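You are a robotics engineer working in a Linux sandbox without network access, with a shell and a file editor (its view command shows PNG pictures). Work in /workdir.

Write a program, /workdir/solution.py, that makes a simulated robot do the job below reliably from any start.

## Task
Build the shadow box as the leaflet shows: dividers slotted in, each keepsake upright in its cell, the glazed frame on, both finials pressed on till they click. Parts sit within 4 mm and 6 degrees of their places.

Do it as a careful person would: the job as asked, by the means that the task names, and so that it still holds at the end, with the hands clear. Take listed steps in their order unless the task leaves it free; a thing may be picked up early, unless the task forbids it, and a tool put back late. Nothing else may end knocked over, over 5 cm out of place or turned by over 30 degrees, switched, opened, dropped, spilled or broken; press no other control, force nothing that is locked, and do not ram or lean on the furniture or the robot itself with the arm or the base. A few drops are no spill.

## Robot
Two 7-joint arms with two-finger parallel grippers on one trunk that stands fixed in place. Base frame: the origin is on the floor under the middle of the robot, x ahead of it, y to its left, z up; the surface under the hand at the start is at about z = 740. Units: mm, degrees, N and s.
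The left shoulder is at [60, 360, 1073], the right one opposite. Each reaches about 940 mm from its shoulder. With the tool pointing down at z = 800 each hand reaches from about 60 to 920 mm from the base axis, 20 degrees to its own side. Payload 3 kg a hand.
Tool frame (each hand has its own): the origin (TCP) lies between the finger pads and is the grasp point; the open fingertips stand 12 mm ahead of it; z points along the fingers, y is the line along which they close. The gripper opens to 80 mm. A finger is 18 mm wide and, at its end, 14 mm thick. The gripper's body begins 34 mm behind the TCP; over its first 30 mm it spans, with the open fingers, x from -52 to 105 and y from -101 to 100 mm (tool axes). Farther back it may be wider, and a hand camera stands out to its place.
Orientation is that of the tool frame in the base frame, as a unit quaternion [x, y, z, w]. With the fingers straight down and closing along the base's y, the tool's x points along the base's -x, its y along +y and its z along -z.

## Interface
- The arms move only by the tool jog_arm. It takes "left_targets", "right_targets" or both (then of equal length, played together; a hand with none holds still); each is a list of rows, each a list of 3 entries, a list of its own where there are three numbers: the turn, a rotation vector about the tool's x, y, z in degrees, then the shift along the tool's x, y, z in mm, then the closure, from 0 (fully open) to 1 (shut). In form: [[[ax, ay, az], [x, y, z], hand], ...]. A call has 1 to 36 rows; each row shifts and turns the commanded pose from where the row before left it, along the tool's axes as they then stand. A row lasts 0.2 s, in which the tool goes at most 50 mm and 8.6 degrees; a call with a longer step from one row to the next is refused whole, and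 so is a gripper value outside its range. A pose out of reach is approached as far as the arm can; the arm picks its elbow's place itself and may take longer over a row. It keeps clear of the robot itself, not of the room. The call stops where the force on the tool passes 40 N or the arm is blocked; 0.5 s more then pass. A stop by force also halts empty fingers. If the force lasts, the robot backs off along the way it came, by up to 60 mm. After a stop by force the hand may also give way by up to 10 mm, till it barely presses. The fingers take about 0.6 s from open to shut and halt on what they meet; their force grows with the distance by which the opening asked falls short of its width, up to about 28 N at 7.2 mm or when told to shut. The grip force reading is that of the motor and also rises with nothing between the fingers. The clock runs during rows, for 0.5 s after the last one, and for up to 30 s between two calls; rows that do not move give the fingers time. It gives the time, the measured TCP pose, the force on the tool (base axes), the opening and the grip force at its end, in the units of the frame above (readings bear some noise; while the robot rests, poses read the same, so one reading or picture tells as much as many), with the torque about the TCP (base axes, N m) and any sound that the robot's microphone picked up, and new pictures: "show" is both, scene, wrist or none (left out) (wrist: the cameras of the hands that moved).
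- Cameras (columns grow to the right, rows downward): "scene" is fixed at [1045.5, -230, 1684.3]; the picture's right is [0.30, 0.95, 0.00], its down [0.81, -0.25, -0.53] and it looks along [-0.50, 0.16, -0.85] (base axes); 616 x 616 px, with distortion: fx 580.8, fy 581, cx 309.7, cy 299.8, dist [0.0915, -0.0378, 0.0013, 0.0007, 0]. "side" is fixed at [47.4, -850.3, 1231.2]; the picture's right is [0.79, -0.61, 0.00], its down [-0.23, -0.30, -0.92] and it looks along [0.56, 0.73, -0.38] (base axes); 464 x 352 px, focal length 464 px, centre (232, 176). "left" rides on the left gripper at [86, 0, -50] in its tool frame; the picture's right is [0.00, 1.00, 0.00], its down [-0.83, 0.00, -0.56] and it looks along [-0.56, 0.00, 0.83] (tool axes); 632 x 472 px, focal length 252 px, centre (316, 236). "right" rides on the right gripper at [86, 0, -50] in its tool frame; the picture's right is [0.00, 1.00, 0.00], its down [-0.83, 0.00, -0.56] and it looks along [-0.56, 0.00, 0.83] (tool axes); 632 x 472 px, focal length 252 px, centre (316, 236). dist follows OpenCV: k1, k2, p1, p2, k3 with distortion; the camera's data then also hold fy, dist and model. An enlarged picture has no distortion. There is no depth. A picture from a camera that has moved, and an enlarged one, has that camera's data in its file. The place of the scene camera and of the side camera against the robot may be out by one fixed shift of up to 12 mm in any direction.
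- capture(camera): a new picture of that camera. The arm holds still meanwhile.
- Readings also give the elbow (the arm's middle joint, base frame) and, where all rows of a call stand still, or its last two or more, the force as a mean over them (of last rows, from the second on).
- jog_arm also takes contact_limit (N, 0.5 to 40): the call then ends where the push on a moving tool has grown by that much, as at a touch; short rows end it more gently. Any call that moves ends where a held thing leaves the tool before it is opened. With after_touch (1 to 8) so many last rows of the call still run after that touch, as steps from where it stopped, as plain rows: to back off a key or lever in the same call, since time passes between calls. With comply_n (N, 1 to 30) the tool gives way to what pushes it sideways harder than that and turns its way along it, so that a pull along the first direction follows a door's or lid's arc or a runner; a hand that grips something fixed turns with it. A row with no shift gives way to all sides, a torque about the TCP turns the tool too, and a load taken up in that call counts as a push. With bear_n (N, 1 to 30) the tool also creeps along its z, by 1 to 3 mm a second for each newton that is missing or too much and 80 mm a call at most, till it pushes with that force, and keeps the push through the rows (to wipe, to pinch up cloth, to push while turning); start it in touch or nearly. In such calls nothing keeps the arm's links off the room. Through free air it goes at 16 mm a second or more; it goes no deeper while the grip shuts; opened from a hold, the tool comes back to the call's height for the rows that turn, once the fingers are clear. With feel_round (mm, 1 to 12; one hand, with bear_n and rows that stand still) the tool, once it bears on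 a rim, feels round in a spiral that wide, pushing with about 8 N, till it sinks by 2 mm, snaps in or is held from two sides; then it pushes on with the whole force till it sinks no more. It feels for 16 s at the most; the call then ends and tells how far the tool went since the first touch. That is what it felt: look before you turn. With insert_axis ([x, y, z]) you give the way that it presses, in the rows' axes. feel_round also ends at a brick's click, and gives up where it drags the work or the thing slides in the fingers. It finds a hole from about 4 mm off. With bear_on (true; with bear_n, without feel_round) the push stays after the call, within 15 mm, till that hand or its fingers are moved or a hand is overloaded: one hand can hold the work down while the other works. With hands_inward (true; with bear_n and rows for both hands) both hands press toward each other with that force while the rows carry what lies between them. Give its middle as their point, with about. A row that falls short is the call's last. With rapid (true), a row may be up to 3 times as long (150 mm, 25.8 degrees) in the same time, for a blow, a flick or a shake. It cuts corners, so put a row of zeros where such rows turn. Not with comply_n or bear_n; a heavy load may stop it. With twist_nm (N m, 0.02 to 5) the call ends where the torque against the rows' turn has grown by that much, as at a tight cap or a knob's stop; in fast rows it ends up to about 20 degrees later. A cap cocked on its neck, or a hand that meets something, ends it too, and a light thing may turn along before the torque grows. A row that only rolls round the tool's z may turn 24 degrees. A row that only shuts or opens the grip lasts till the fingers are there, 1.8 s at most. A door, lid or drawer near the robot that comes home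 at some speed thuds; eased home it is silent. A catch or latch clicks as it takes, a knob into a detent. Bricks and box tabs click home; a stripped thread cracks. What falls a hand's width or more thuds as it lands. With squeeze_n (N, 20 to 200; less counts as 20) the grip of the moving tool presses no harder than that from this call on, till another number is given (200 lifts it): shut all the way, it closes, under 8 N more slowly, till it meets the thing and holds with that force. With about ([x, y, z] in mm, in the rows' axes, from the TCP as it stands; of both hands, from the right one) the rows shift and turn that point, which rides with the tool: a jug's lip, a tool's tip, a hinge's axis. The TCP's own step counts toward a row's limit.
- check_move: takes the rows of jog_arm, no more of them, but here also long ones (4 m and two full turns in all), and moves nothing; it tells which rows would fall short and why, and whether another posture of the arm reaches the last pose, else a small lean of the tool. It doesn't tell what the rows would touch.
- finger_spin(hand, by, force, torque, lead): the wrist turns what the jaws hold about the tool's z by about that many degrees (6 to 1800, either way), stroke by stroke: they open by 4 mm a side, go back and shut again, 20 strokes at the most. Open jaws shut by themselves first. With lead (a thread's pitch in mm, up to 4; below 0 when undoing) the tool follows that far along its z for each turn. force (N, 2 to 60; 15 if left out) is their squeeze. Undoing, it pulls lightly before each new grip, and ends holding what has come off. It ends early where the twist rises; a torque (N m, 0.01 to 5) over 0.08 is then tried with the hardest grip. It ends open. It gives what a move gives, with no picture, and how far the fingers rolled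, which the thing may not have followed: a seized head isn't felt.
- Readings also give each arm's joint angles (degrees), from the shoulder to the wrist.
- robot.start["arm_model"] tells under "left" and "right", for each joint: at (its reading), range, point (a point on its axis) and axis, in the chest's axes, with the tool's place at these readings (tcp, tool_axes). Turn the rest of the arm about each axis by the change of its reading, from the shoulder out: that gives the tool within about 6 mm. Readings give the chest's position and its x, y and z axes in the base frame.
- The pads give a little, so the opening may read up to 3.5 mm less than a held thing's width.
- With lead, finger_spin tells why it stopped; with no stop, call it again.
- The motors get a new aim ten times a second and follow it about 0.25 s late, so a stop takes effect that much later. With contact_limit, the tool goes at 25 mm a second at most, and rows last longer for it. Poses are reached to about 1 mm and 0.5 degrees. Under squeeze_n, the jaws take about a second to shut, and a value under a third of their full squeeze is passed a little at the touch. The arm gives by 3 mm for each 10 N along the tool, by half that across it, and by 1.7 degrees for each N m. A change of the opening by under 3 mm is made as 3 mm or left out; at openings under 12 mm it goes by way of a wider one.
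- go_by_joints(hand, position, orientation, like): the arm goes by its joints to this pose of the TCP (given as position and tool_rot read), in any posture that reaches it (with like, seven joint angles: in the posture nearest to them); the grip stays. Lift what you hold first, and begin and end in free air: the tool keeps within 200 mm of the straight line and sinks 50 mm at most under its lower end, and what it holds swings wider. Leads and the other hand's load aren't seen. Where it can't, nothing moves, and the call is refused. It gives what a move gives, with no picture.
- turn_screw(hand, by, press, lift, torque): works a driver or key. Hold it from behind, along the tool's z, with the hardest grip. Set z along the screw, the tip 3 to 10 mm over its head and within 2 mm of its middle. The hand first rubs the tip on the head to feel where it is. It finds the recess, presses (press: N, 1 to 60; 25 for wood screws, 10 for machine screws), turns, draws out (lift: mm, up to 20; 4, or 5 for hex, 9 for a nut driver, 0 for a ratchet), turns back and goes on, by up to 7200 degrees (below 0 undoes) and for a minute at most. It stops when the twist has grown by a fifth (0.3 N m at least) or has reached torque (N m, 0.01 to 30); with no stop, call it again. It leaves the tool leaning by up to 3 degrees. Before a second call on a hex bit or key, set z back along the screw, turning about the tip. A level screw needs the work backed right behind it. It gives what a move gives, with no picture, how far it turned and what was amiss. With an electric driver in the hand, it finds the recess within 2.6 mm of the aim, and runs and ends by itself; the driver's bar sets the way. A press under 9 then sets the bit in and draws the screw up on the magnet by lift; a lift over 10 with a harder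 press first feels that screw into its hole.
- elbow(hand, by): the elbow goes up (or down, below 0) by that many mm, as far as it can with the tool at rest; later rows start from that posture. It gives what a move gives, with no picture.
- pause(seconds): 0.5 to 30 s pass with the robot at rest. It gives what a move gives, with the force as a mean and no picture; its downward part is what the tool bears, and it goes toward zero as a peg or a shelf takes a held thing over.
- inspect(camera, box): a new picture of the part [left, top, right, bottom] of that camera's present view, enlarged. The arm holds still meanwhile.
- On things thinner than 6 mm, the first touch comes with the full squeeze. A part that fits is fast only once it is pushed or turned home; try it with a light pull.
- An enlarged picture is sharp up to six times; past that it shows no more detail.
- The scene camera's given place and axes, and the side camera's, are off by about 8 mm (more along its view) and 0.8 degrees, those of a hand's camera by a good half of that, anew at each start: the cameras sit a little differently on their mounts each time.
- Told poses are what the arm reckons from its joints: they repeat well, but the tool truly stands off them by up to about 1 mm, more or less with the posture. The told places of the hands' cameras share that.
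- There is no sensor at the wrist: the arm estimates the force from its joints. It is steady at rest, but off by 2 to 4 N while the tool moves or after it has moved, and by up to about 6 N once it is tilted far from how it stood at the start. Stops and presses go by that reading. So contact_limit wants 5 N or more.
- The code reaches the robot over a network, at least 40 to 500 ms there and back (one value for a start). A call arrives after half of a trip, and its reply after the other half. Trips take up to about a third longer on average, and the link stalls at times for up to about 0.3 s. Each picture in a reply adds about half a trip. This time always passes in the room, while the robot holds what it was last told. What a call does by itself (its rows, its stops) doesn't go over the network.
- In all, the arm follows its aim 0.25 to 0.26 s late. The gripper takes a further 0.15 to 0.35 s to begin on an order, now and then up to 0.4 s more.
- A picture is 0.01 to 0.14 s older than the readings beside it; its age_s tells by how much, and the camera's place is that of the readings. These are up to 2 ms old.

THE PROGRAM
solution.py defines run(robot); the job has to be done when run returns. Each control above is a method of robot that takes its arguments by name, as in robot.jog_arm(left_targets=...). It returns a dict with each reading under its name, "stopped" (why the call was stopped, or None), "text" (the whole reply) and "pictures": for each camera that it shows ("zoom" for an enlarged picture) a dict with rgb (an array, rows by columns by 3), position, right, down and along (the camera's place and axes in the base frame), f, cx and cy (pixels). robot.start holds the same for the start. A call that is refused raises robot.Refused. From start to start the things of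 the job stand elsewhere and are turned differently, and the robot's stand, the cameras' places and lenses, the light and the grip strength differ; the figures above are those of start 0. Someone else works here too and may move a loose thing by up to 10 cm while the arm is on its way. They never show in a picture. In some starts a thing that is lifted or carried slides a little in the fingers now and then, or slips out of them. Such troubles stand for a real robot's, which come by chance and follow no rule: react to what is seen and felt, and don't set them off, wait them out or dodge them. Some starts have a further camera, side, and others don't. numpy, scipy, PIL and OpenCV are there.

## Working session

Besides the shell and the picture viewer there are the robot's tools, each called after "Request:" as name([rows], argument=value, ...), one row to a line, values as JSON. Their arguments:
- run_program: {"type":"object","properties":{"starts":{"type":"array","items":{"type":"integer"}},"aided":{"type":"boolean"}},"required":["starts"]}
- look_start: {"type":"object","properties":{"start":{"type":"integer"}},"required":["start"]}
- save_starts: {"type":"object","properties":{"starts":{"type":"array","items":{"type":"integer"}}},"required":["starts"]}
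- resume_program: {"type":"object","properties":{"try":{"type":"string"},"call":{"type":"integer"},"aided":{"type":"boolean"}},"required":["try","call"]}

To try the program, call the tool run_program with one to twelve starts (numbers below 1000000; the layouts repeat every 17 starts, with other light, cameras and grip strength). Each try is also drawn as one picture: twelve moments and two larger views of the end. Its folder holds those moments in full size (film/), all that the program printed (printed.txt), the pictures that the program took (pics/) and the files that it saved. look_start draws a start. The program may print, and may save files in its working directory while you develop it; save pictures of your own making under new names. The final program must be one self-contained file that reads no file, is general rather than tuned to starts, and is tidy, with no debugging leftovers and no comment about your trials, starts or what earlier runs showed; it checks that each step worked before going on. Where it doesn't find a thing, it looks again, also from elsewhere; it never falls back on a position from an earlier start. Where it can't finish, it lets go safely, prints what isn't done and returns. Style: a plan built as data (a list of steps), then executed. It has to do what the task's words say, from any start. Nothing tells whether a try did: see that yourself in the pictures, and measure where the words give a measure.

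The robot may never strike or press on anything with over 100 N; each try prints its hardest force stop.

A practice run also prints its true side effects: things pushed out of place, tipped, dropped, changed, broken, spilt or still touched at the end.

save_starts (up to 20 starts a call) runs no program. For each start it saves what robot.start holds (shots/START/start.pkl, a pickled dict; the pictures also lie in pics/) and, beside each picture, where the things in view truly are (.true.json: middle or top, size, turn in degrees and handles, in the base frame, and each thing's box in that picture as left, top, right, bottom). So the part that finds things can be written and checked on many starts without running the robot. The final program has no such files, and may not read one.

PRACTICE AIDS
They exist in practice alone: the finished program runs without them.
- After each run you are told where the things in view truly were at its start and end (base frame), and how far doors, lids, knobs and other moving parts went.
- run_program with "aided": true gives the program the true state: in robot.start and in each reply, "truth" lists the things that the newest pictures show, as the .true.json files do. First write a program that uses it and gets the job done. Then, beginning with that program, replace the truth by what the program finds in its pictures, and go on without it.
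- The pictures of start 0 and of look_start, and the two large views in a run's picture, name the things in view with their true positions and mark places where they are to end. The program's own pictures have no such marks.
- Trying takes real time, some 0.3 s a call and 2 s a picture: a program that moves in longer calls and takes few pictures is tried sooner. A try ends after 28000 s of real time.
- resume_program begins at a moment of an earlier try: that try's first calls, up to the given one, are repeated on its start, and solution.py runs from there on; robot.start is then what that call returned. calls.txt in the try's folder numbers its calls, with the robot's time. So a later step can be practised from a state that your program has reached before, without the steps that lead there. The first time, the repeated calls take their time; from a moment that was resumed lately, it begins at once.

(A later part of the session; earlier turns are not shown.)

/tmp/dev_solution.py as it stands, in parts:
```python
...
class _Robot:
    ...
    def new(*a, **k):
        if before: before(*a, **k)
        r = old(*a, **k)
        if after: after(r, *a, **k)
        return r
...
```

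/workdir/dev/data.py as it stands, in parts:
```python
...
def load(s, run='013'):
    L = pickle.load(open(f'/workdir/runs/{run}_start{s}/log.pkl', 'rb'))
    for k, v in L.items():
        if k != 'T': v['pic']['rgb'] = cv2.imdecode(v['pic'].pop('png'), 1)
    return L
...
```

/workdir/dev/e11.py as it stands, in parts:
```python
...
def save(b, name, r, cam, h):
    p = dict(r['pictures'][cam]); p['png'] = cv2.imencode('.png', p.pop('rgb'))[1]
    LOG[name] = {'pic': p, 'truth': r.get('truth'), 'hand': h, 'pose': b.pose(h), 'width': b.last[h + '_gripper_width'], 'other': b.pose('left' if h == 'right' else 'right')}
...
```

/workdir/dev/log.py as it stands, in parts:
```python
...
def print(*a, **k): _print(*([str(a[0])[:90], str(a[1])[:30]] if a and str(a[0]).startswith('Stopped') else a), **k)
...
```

View /tmp/ends.png

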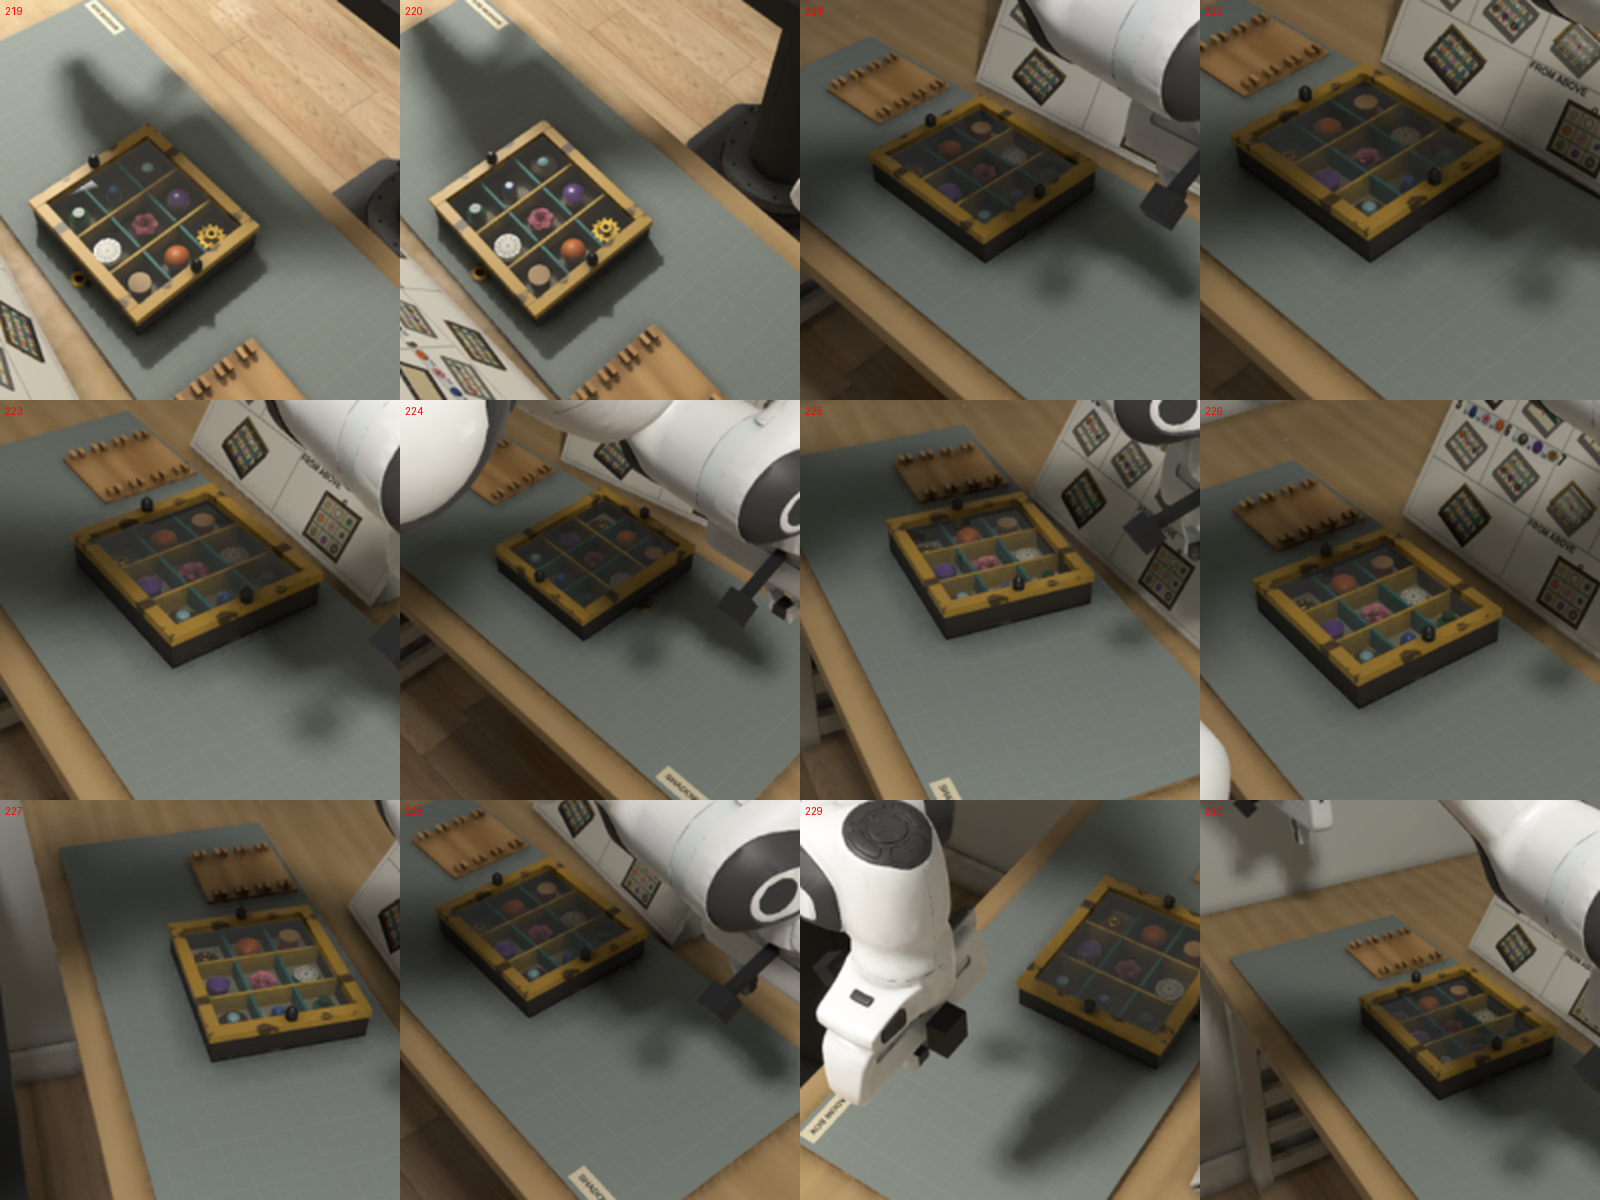

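View /tmp/last0.png

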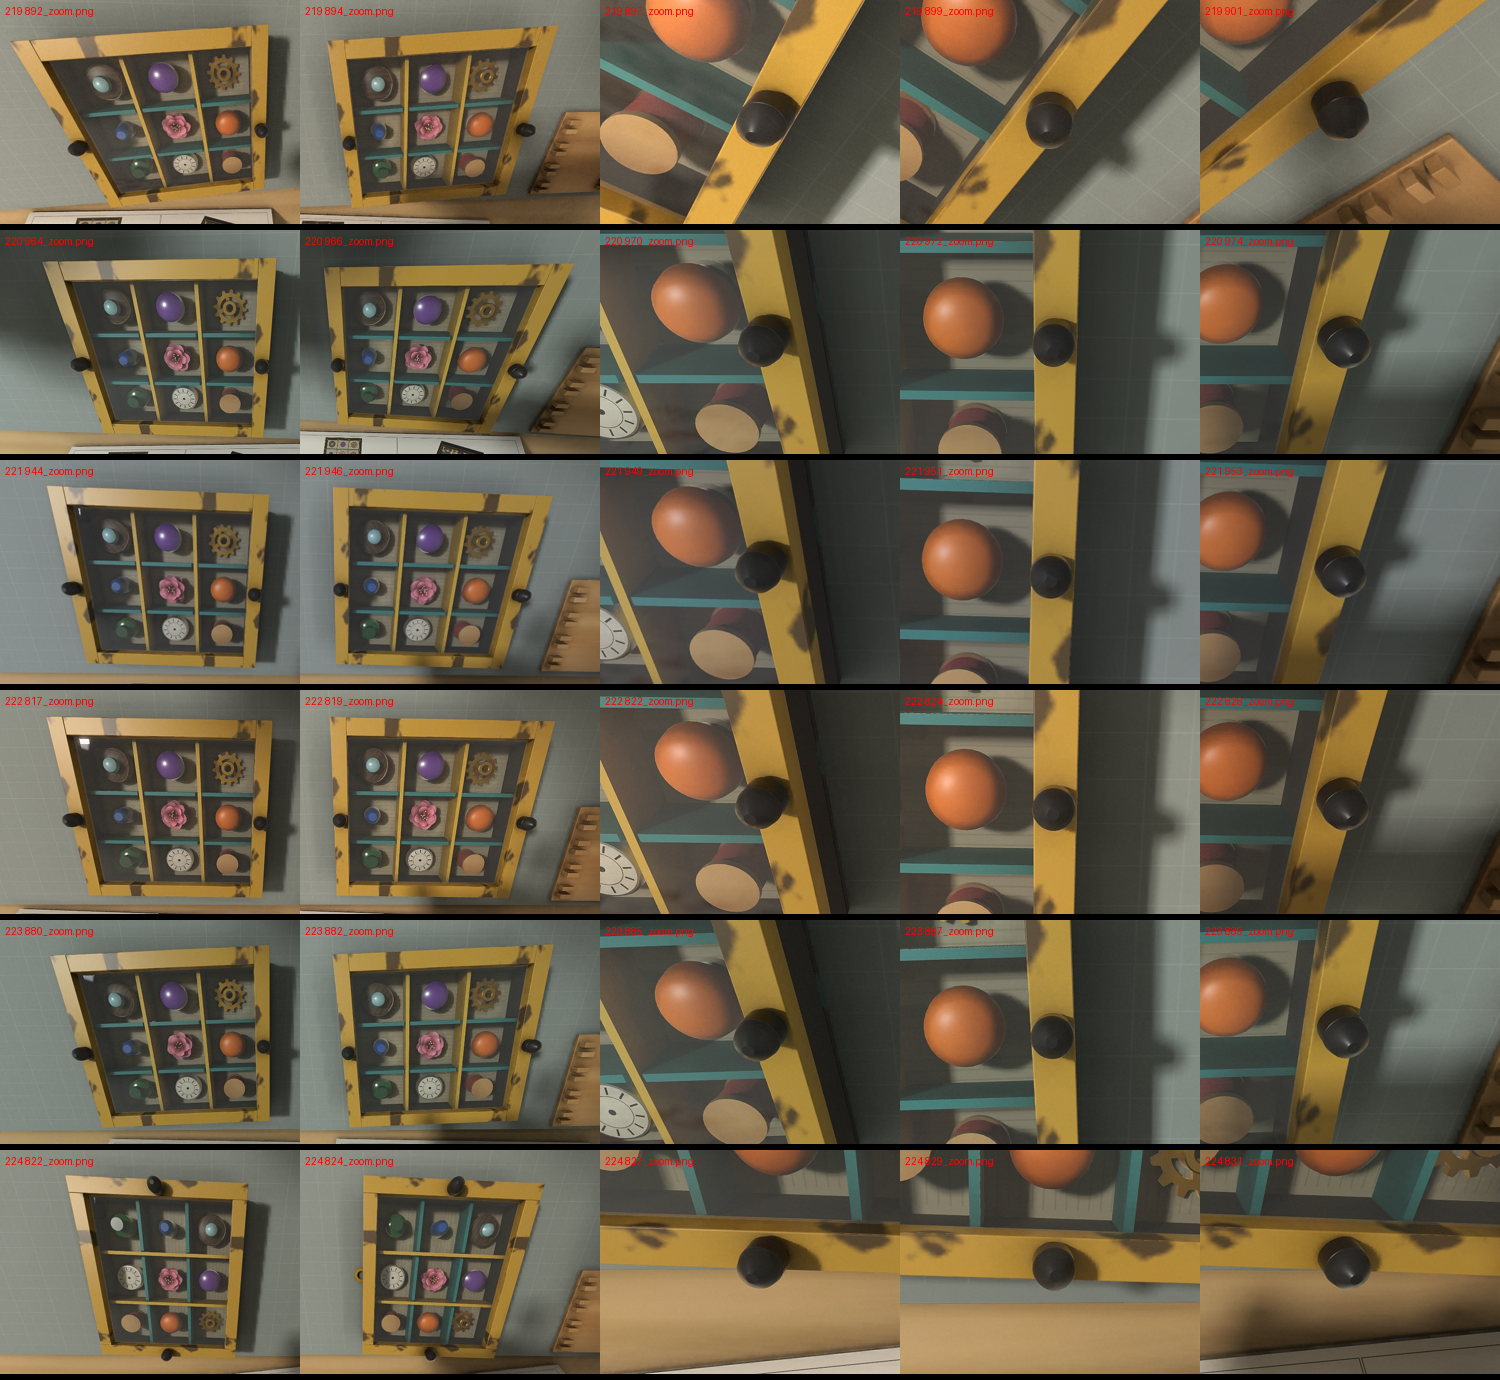

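View /tmp/last1.png

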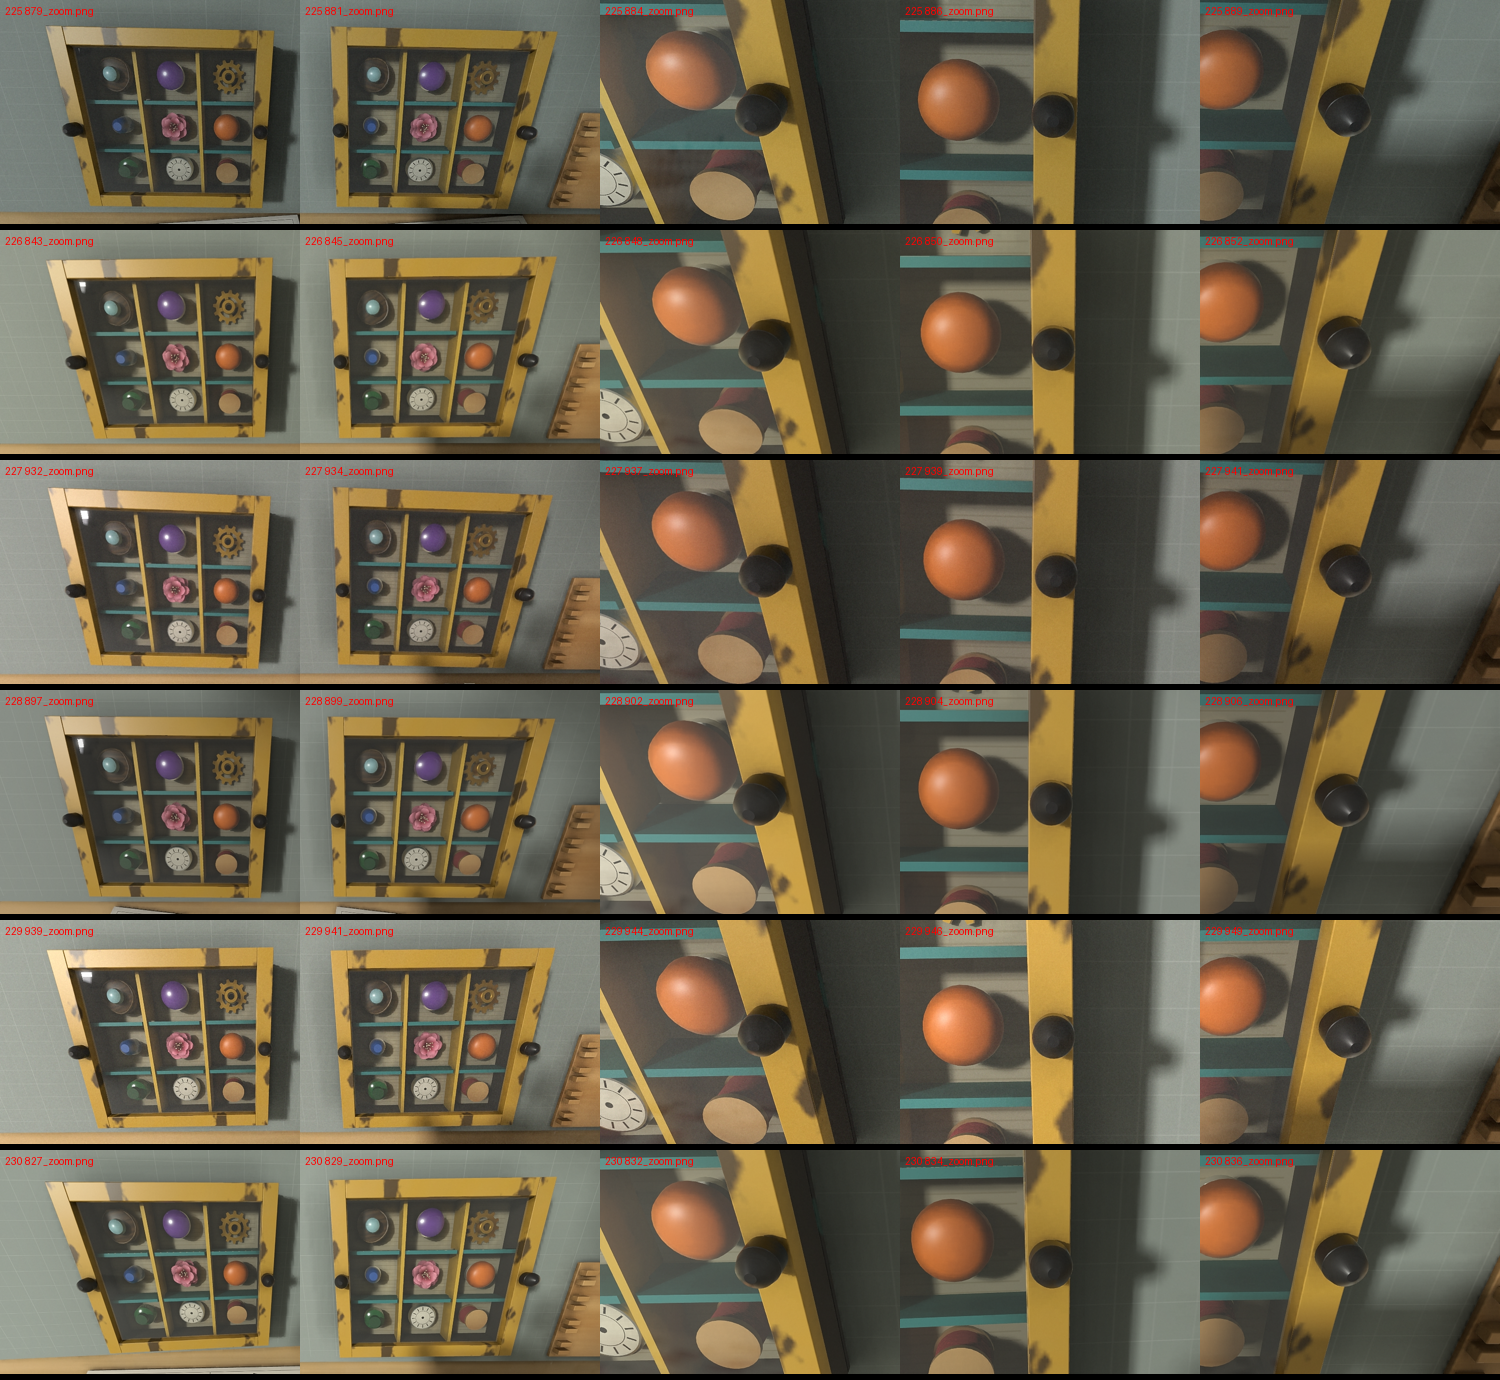

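```bash
cd /workdir; for s in 219 220 221 222 223 224 225 226 227 228 229 230; do echo == $s; awk '{ $1="";$2="";$3=""; print }' runs/063_start$s/calls.txt | sort | uniq -c | sort -rn | head -12; done; cat runs/063_start219/pics/878_right.json; cat src/p8*.py | head -330
```

```text
== 219
    535    jog_arm
    187    inspect
     97    check_move
     33    capture
      2    elbow
== 220
    580    jog_arm
    194    inspect
    107    check_move
     33    capture
      9    elbow
== 221
    554    jog_arm
    204    inspect
    108    check_move
     34    capture
      3    elbow
== 222
    482    jog_arm
    176    inspect
     92    check_move
     32    capture
      1    elbow
== 223
    521    jog_arm
    189    inspect
    100    check_move
     33    capture
      1    elbow
== 224
    483    jog_arm
    174    inspect
     93    check_move
     32    capture
      2    elbow
== 225
    519    jog_arm
    187    inspect
     98    check_move
     34    capture
      6    elbow
== 226
    503    jog_arm
    176    inspect
     92    check_move
     32    capture
      4    elbow
== 227
    544    jog_arm
    184    inspect
    114    check_move
     34    capture
     20    elbow
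== 228
    537    jog_arm
    189    inspect
    100    check_move
     33    capture
      2    elbow
== 229
    566    jog_arm
    197    inspect
    103    check_move
     32    capture
== 230
    489    jog_arm
    174    inspect
     91    check_move
     32    capture
      5    elbow
{"position": [643.3, 53.0, 885.6], "right": [-0.0688, 0.9977, -0.0042], "down": [0.8234, 0.0592, 0.5644], "along": [0.5633, 0.0352, -0.8255], "f": 252.0, "cx": 316.0, "cy": 236.0, "age_s": 0.043}

# ---------------------------------------------------------------- moving about and looking


def stance(ahead, aside, up, lean, yaw=0):
    """Where the tool stands to look at something, relative to that."""
    return Pose.level(0, 0, 0, yaw) @ Pose((ahead, aside, up), pointing_down(0, lean))


OVERVIEW = [stance(70, 0, 200, -15)]
WIDE_STANCES = [stance(70, aside, 200, -15) for aside in (-70, 70)]
ROUND_STANCES = [stance(0, 75, 100, 0), stance(35, 0, 120, -15), stance(0, -75, 100, 0)]
SIDE_STANCES = [stance(-40, 0, 75, 12, yaw) for yaw in (-75, 75)]
BOX_STANCES = [stance(35, 75, 165, -15), stance(35, -75, 165, -15)]
ASTRAY_STANCES = [stance(35, 100, 150, -15), stance(70, 0, 165, -15), stance(35, -100, 150, -15)]
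CALIBRATION = [(-28, 0, 195, 0, -45), (25, 0, 190, -15, 0), (-70, 0, 175, 18, 0), (-8, 0, 182, 0, 60),
               (-15, 0, 200, 0, 125)]


class Surveyor:
    """Moves the hands over the table and keeps the scene up to date from what they see."""

    def __init__(self, robot):
        self.arms = [Arm(robot, 'left'), Arm(robot, 'right')]
        self.scene, self.active = Scene(), None

    # ------------------------------------------------------------ travel

    def aloft(self, arm, pose):
        """The pose raised, if need be, till the hand and what it holds clear all that stands."""
        outline = [pose(hand_outline(arm.width))]
        held = arm.load and arm.load.thing
        if held:
            outline.append((pose @ arm.load.pose)(held.kind.points))
        highest = self.scene.obstacles(held)[:, 2].max(initial=MAT_Z + 53)
        return pose.shifted(Z * max(0, highest + 9 - np.vstack(outline)[:, 2].min()))

    def way(self, arm, goal, start=None):
        """Up, across and down; a hand that tips far does so at the height of the higher end."""
        ends = [self.aloft(arm, pose) for pose in (start or arm.aim, goal)]
        if angle_between(*(end.R[:, 2] for end in ends)) > 40:
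            ends = [end.at_height(max(end.p[2] for end in ends)) for end in ends]
        return [*ends, goal]

    def go(self, arm, *way, **options):
        """A move that is to meet nothing."""
        if stop := arm.move(*way, **options):
            raise Setback(stop)

    def stops(self, arm, goal):
        """Where to halt on the way. Far out, where a wall may be, the hand doesn't turn much,
        and a long way outward is broken: either would swing the elbow out."""
        start, end, _ = self.way(arm, goal)
        out = [max(0, pose.p[1] * arm.side - 280) for pose in (start, end)]
        if max(out) > 70 and np.linalg.norm(arm.attitude(end) - arm.attitude(start)) > 55:
            return [pose.shifted(-Y * arm.side * far) for pose, far in zip((start, end), out)]
        outward = (end.p - start.p)[1] * arm.side
        if outward > 200 and end.p[1] * arm.side > 200:
            return [end.shifted((start.p - end.p) * 90 / outward)]
        return []

    def unwind(self, arm):
        """A wound-up arm goes back to a plain posture, high over the table and only with both hands empty."""
        if arm.wound_up and not any(one.load for one in self.arms):
            here = self.aloft(arm, arm.aim)
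            inward = Pose((here.p[0], 150 * arm.side, here.p[2]), here.R)
            for retreat in (here, inward, Pose((520, *inward.p[1:]), here.R)):
                if not arm.move(self.aloft(arm, arm.aim), retreat, retreat.at_height(980)):
                    break
            if arm.measured.p[2] > 920:
                arm.unwind()

    def cross(self, arm, goal, **options):
        """Go to the goal over all that stands."""
        self.unwind(arm)
        arm.raise_elbow()
        for stop in self.stops(arm, goal):
            self.go(arm, *self.way(arm, stop), **options)
            arm.raise_elbow()
        self.go(arm, *self.way(arm, goal), **options)

    def park(self, arm):
        rest = Pose((590, 410 * arm.side, 950), pointing_down())
        if np.linalg.norm(arm.aim.p - rest.p) > 20:
            self.cross(arm, rest)

    def make_way_for(self, arm):
        self.active = arm
        for other in self.arms:
            if other is not arm:
                self.park(other)
        self.unwind(arm)

    def travel(self, arm, goal, **options):
        self.make_way_for(arm)
        self.cross(arm, goal, rest=3, **options)
        if np.linalg.norm(arm.measured.p - goal.p) > 6:
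            arm.aim = arm.measured
            raise Setback(f'the {arm.name} hand fell short')

    # ------------------------------------------------------------ looking

    def vantages(self, arm, target, stances, yaw=0):
        """The stances round the target that the arm can take, tipped toward or from it as need be."""
        axis = unit(np.cross(Z, target - arm.shoulder))
        obstacles = self.scene.obstacles()
        poses = []
        for one in stances:
            tipped = (Pose(target, turn(axis * tip) @ turn(Z * yaw)) @ one for tip in (0, -8, 8, -16, 16, -24, 24))
            poses += itertools.islice((pose for pose in tipped if arm.reaches(pose) and
                                       self.scene.room(pose, OPEN, obstacles) > 15), 1)
        return poses

    def views(self, arm, poses, points=None):
        views = []
        for pose in poses:
            arm.width = OPEN
            self.travel(arm, pose)
            views.append(arm.look(points))
        return views

    def views_of(self, target, stances, yaws=(0,), points=None, arms=None):
        """Views of the target from as many of the stances as one hand can take."""
        arms = sorted(arms or self.arms, key=lambda arm: -arm.side * target[1] - 220 * (arm is self.active))
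        choices = [(arm, self.vantages(arm, target, stances, yaw)) for arm in arms for yaw in yaws]
        for arm, poses in sorted(choices, key=lambda choice: -len(choice[1])):
            self.make_way_for(arm)
            if poses and arm.can_follow([self.aloft(arm, arm.aim), *poses]):
                return self.views(arm, poses, points)
        return []

    def sweep(self, shift=0):
        """Views of the whole mat and its surroundings."""
        spots = [(side * (across + shift), along + shift) for side in SIDES
                 for across, along in ((380, 110), (380, -70), (120, -70), (120, 110))]
        return [view for spot in spots for view in self.views_of(self.scene.mat((*spot, 8)), OVERVIEW)]

    def chart(self, views, masks):
        """A map of the mat and the table beside it."""
        extent = self.scene.mat(corners((-570, 570), (-180, 210), (0,)))
        return Map(views, extent.min(0), extent.max(0), 2, masks)

    # ------------------------------------------------------------ first bearings

    def get_bearings(self):
        for shift in (0, 70, -50):
            try:
                views = self.find_mat(shift)
                self.find_case(views)
                self.scene.mat = fit_edges(MAT, self.scene.mat, views, 14)[0]
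                self.find_parts(self.sweep() + views)
                return
            except Setback as setback:
                reason = setback
        raise reason

    def find_mat(self, shift):
        """Find the mat, and take its grey for each camera's white balance."""
        views = []
        for arm in self.arms:
            poses = [Pose((460 + shift, y * arm.side, 1020), pointing_down(0, -15)) for y in (340, 110)]
            views += self.views(arm, poses)
        score, mat = Map(views, (200, -650), (950, 650), 5).seek_box(MAT, TABLE_Z, range(84, 97, 3))[0]
        if score < 0.3:
            raise Setback('the mat was not found')
        points = mat(corners(range(-400, 401, 8), range(-150, 151, 8), (MAT.height,)))
        for arm in self.arms:
            colours = np.vstack([view.sample(view.raw * view.clear_of()[..., None], view.project(points))
                                 for view in views if view.arm is arm])
            arm.white_balance = 1 / np.nanmedian(colours / (colours.mean(1, keepdims=True) + 1e-3), 0)
        self.scene.mat = mat
        return views

    def find_case(self, views):
        """Find the case, calibrate both cameras on it, and tell by its ring which way it faces."""
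        case = self.chart(views, []).seek_box(CASE, MAT_Z)[0][1]
        close_views = []
        for arm in reversed(self.arms):
            stances = [stance(*numbers, -arm.side * yaw) for *numbers, yaw in CALIBRATION]
            own = self.views(arm, self.vantages(arm, case(CASE.middle), stances), case(CASE.hull * 1.25))
            guesses = [case @ Pose.level(0, 0, 0, yaw) for yaw in (0, 90)]
            case, quality, arm.mount = best_fit(calibrate(arm, guess, own) for guess in guesses)
            if quality < 0.65 or len(own) < 4:
                arm.mount = Pose()
                raise Setback(f'the {arm.name} camera did not make out the case')
            close_views += own
        ends = [case @ symmetry for symmetry in CASE.turns]
        gold = []
        for end in ends:
            ring = end(RING + CIRCLE[:13] * 8.5)
            gold.append(max(np.nan_to_num(view.sample(GOLD.match(view.colours(250)), view.project(ring))).mean()
                            for view in close_views))
        if abs(gold[0] - gold[1]) < 0.15:
            raise Setback('the ring of the case was not found')
        self.scene.case.pose = ends[np.argmax(gold)].at_height(MAT_Z)

    def find_parts(self, views):
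        scene = self.scene
        for kinds in ([FRAME], [LONG_DIVIDER, SHORT_DIVIDER]):
            chart = self.chart(views, scene.masks())
            for part in scene.parts:
                if part.kind in kinds:
                    self.assign(part, chart)
        dividers = [part.pose for part in scene.known() if isinstance(part.kind, Divider)]
        if dividers:
            scene.rack.pose = Pose(np.mean([pose.p for pose in dividers], 0), dividers[0].R).at_height(MAT_Z)
        chart = self.chart(views, scene.masks())
        for part in scene.parts:
            if isinstance(part.kind, Round):
                self.assign(part, chart)

    def assign(self, thing, chart, avoid=()):
        """Put the thing at the likeliest place on the map that is not spoken for."""
        kind = thing.kind
        if isinstance(kind, Round):
            candidates = chart.seek_round(kind, self.scene.ground(chart.at(0)))
        elif thing.astray and thing is not self.scene.landmark:
            candidates = chart.seek_fallen(kind)
        else:
            base = thing.pose.p[2] if thing.place else RACK_Z if isinstance(kind, Divider) else MAT_Z
            candidates = chart.seek_box(kind, base)
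        taken = [other.middle for other in self.scene.known(thing)
                 if other.kind in (kind, WATCH, REEL, NEST) and not self.scene.under_glass(other)]
        for score, pose in candidates:
            if score > 0.12 and all(np.linalg.norm((pose(kind.middle) - spot)[:2]) > 16 for spot in (*taken, *avoid)):
                if thing is self.scene.landmark:
                    pose = Pose.level(*pose.p, wrapped(pose.yaw, thing.pose.yaw, 180))
                thing.pose = pose
                return True
        return False

    # ------------------------------------------------------------ one thing

    def examine(self, thing, first_yaw=0):
        """Fix the thing's pose from close by; if it is not where it was, look ever farther round."""
        scene, last, empty = self.scene, thing.pose, []
        if last and self.look_closely(thing, first_yaw):
            return
        thing.astray = True
        for search, yaw in enumerate((40, 0, 80, 40)):
            if last and search == 0:
                views = self.views_of(last(thing.kind.middle), WIDE_STANCES)
            else:
                views = self.sweep(20 * (search - 2))
            masks = [] if thing.kind in (CASE, FRAME) else scene.masks(thing, look_inside=search % 2)
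            for _ in range(3 if search else 2):
                if views and self.assign(thing, self.chart(views, masks), empty):
                    if self.look_closely(thing, yaw):
                        return
                    empty.append(thing.middle)
            thing.pose = last
            if search == 0:
                empty.clear()
        raise Setback(f'the {thing.kind.name} was not found')

    def look_closely(self, thing, yaw, arms=None):
        kind = thing.kind
        if isinstance(kind, Round):
            loose_finial = kind is FINIAL and thing.middle[2] < MAT_Z + 40
            stances = ROUND_STANCES + SIDE_STANCES if loose_finial else ROUND_STANCES
            views = self.views_of(thing.middle, stances, (yaw, -yaw), thing.middle + SPHERE * 38)
        else:
            yaws, stances = (yaw, yaw + 45, yaw - 45), BOX_STANCES
            if isinstance(kind, Divider):
                yaws = sorted((wrapped(thing.pose.yaw + flip) for flip in (0, 180)), key=abs)
                stances = ASTRAY_STANCES if thing.astray else stances
            surroundings = thing.pose(kind.hull + (15 + 20 * thing.astray) * np.sign(kind.hull - kind.middle))
            views = self.views_of(thing.middle, stances, yaws, surroundings, arms)
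        if len(views) < 2:
            return False
        if isinstance(kind, Round):
            pose = self.fit_round(thing, views)
            if pose and pose.tilt > 9 and stances is ROUND_STANCES:
                middle = pose(kind.middle)
                views += self.views_of(middle, SIDE_STANCES, (yaw, -yaw), middle + SPHERE * 38, [views[0].arm])
                pose = self.fit_round(thing, views)
        elif thing is self.scene.landmark:
            pose = self.fit_box(thing, thing.pose, views)
        else:
            pose = not thing.astray and self.fit_box(thing, thing.pose, views) or self.fit_fallen(thing, views)
        if pose is None:
            return False
        thing.views = views
        self.scene.update(thing, pose)
        return True

    def patches(self, thing, views, reach):
        return [Patch(view, thing.kind, thing.pose, reach, self.scene.hiding(thing, view.camera.p))
                for view in views]

    def shift_of(self, thing, views):
        """The shift of a round thing from its pose in these views; a long one if they don't show it."""
        patches, fits = self.patches(thing, views, 7), []
        for guess in (climb(patches, thing.pose, (3, 3, 0, 0, 0)), thing.pose):
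            for patch in patches:
                patch.learn(guess, 1.5)
            pose = climb(patches, guess, (1, 1, 0, 0, 0))
            if max(patch.likeness(pose) for patch in patches) < 0.8:
                break
            fits.append((pose.p - thing.pose.p, evidence(patches, pose)))
        return best_fit(fits)[0] if fits else 50 * Z

    def fit_round(self, thing, views):
        kind = thing.kind

        def leaning(near):
            return filter(None, (self.scene.astride(kind, near, shift) for shift in range(-16, 17, 2)))

        patches = self.patches(thing, views, 12)
        pose = fit_round(patches, thing.pose, 12, leaning)
        if kind is FINIAL or thing.astray:
            settled = self.settle(kind, patches, pose)
            if kind is FINIAL or evidence(patches, settled) > 0.96 * evidence(patches, pose):
                pose = settled
        if kind is REEL and pose.tilt > 90:     # both its ends look alike
            pose = kind.lying(pose(kind.middle), -pose.R[:, 2])
        if np.median([patch.likeness(pose) for patch in patches]) < 1.2 or not self.scene.could_rest(thing, pose):
            return None
        if pose.tilt < 45 and (tipped := self.scene.astride(kind, pose)):
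            tipped = climb(patches, tipped, (1, 1, 0, 0, 0))
            tipped = climb(patches, self.scene.astride(kind, tipped) or tipped, (0.5, 0.5, 0, 0, 0))
            if evidence(patches, tipped) > (1 if kind is FINIAL else 0.92) * evidence(patches, pose):
                return tipped
        if pose.tilt < 9:
            pose = climb(patches, kind.lying(pose(kind.middle), Z), (0.5, 0.5, 0.5, 0, 0))
        return kind.lying(pose(kind.middle), pose.R[:, 2])

    def settle(self, kind, patches, pose):
        """The likeliest way to rest on the ground here; a plain shape or a shadow can mislead a free fit."""
```

```bash
cd /workdir; cat runs/063_start219/pics/892_zoom.json; echo; ls runs/063_start219/pics | head -30; cat > dev/line.py <<'E'
import sys, glob, json, numpy as np
from PIL import Image, ImageDraw
def groups(run):
    out=[]
    for f in sorted(glob.glob(f'runs/{run}/pics/*.json'), key=lambda f:int(f.split('/')[-1].split('_')[0])):
        n=int(f.split('/')[-1].split('_')[0]); d=json.load(open(f))
        if 'zoom' not in f: continue
        im=Image.open(f[:-4]+'png'); w,h=im.size
        ray=np.array(d['along'])+np.array(d['right'])*(w/2-d['cx'])/d['f']+np.array(d['down'])*(h/2-d['cy'])/d['f']
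        p=np.array(d['position']); t=(765-p[2])/ray[2]; q=p+t*ray
        if out and np.linalg.norm(q-out[-1][-1][1])<28 and n-out[-1][-1][0]<9: out[-1].append((n,q,f[:-4]+'png'))
        else: out.append([(n,q,f[:-4]+'png')])
    return out
for run in sys.argv[1:]:
    g=groups(run); C=12; S=125
    W=Image.new('RGB',(C*S,((len(g)-1)//C+1)*S))
    for i,one in enumerate(g):
        n,q,f=one[min(1,len(one)-1)]
        im=Image.open(f).convert('RGB'); im.thumbnail((S,S))
        ImageDraw.Draw(im).text((2,2),f'{one[0][0]} x{len(one)}',fill='red')
        W.paste(im,((i%C)*S,(i//C)*S))
    W.save(f'/tmp/line_{run}.png'); print(run,len(g))
E
python dev/line.py 063_start{219..230}
```

```text
{"position": [642.8, 2.2, 1014.5], "right": [-0.0131, 0.993, 0.1174], "down": [0.8323, -0.0543, 0.5515], "along": [0.5541, 0.105, -0.8259], "f": 400.6, "cx": 502.2, "cy": 352.8, "age_s": 0.045}
000_left.json
000_left.png
000_right.json
000_right.png
000_scene.json
000_scene.png
000_side.json
000_side.png
003_left.json
003_left.png
006_left.json
006_left.png
011_right.json
011_right.png
013_right.json
013_right.png
016_zoom.json
016_zoom.png
018_zoom.json
018_zoom.png
021_zoom.json
021_zoom.png
023_zoom.json
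023_zoom.png
026_zoom.json
026_zoom.png
033_zoom.json
033_zoom.png
035_zoom.json
035_zoom.png
063_start219 114
063_start220 123
063_start221 124
063_start222 111
063_start223 120
063_start224 95
063_start225 115
063_start226 109
063_start227 115
063_start228 119
063_start229 119
063_start230 109
```

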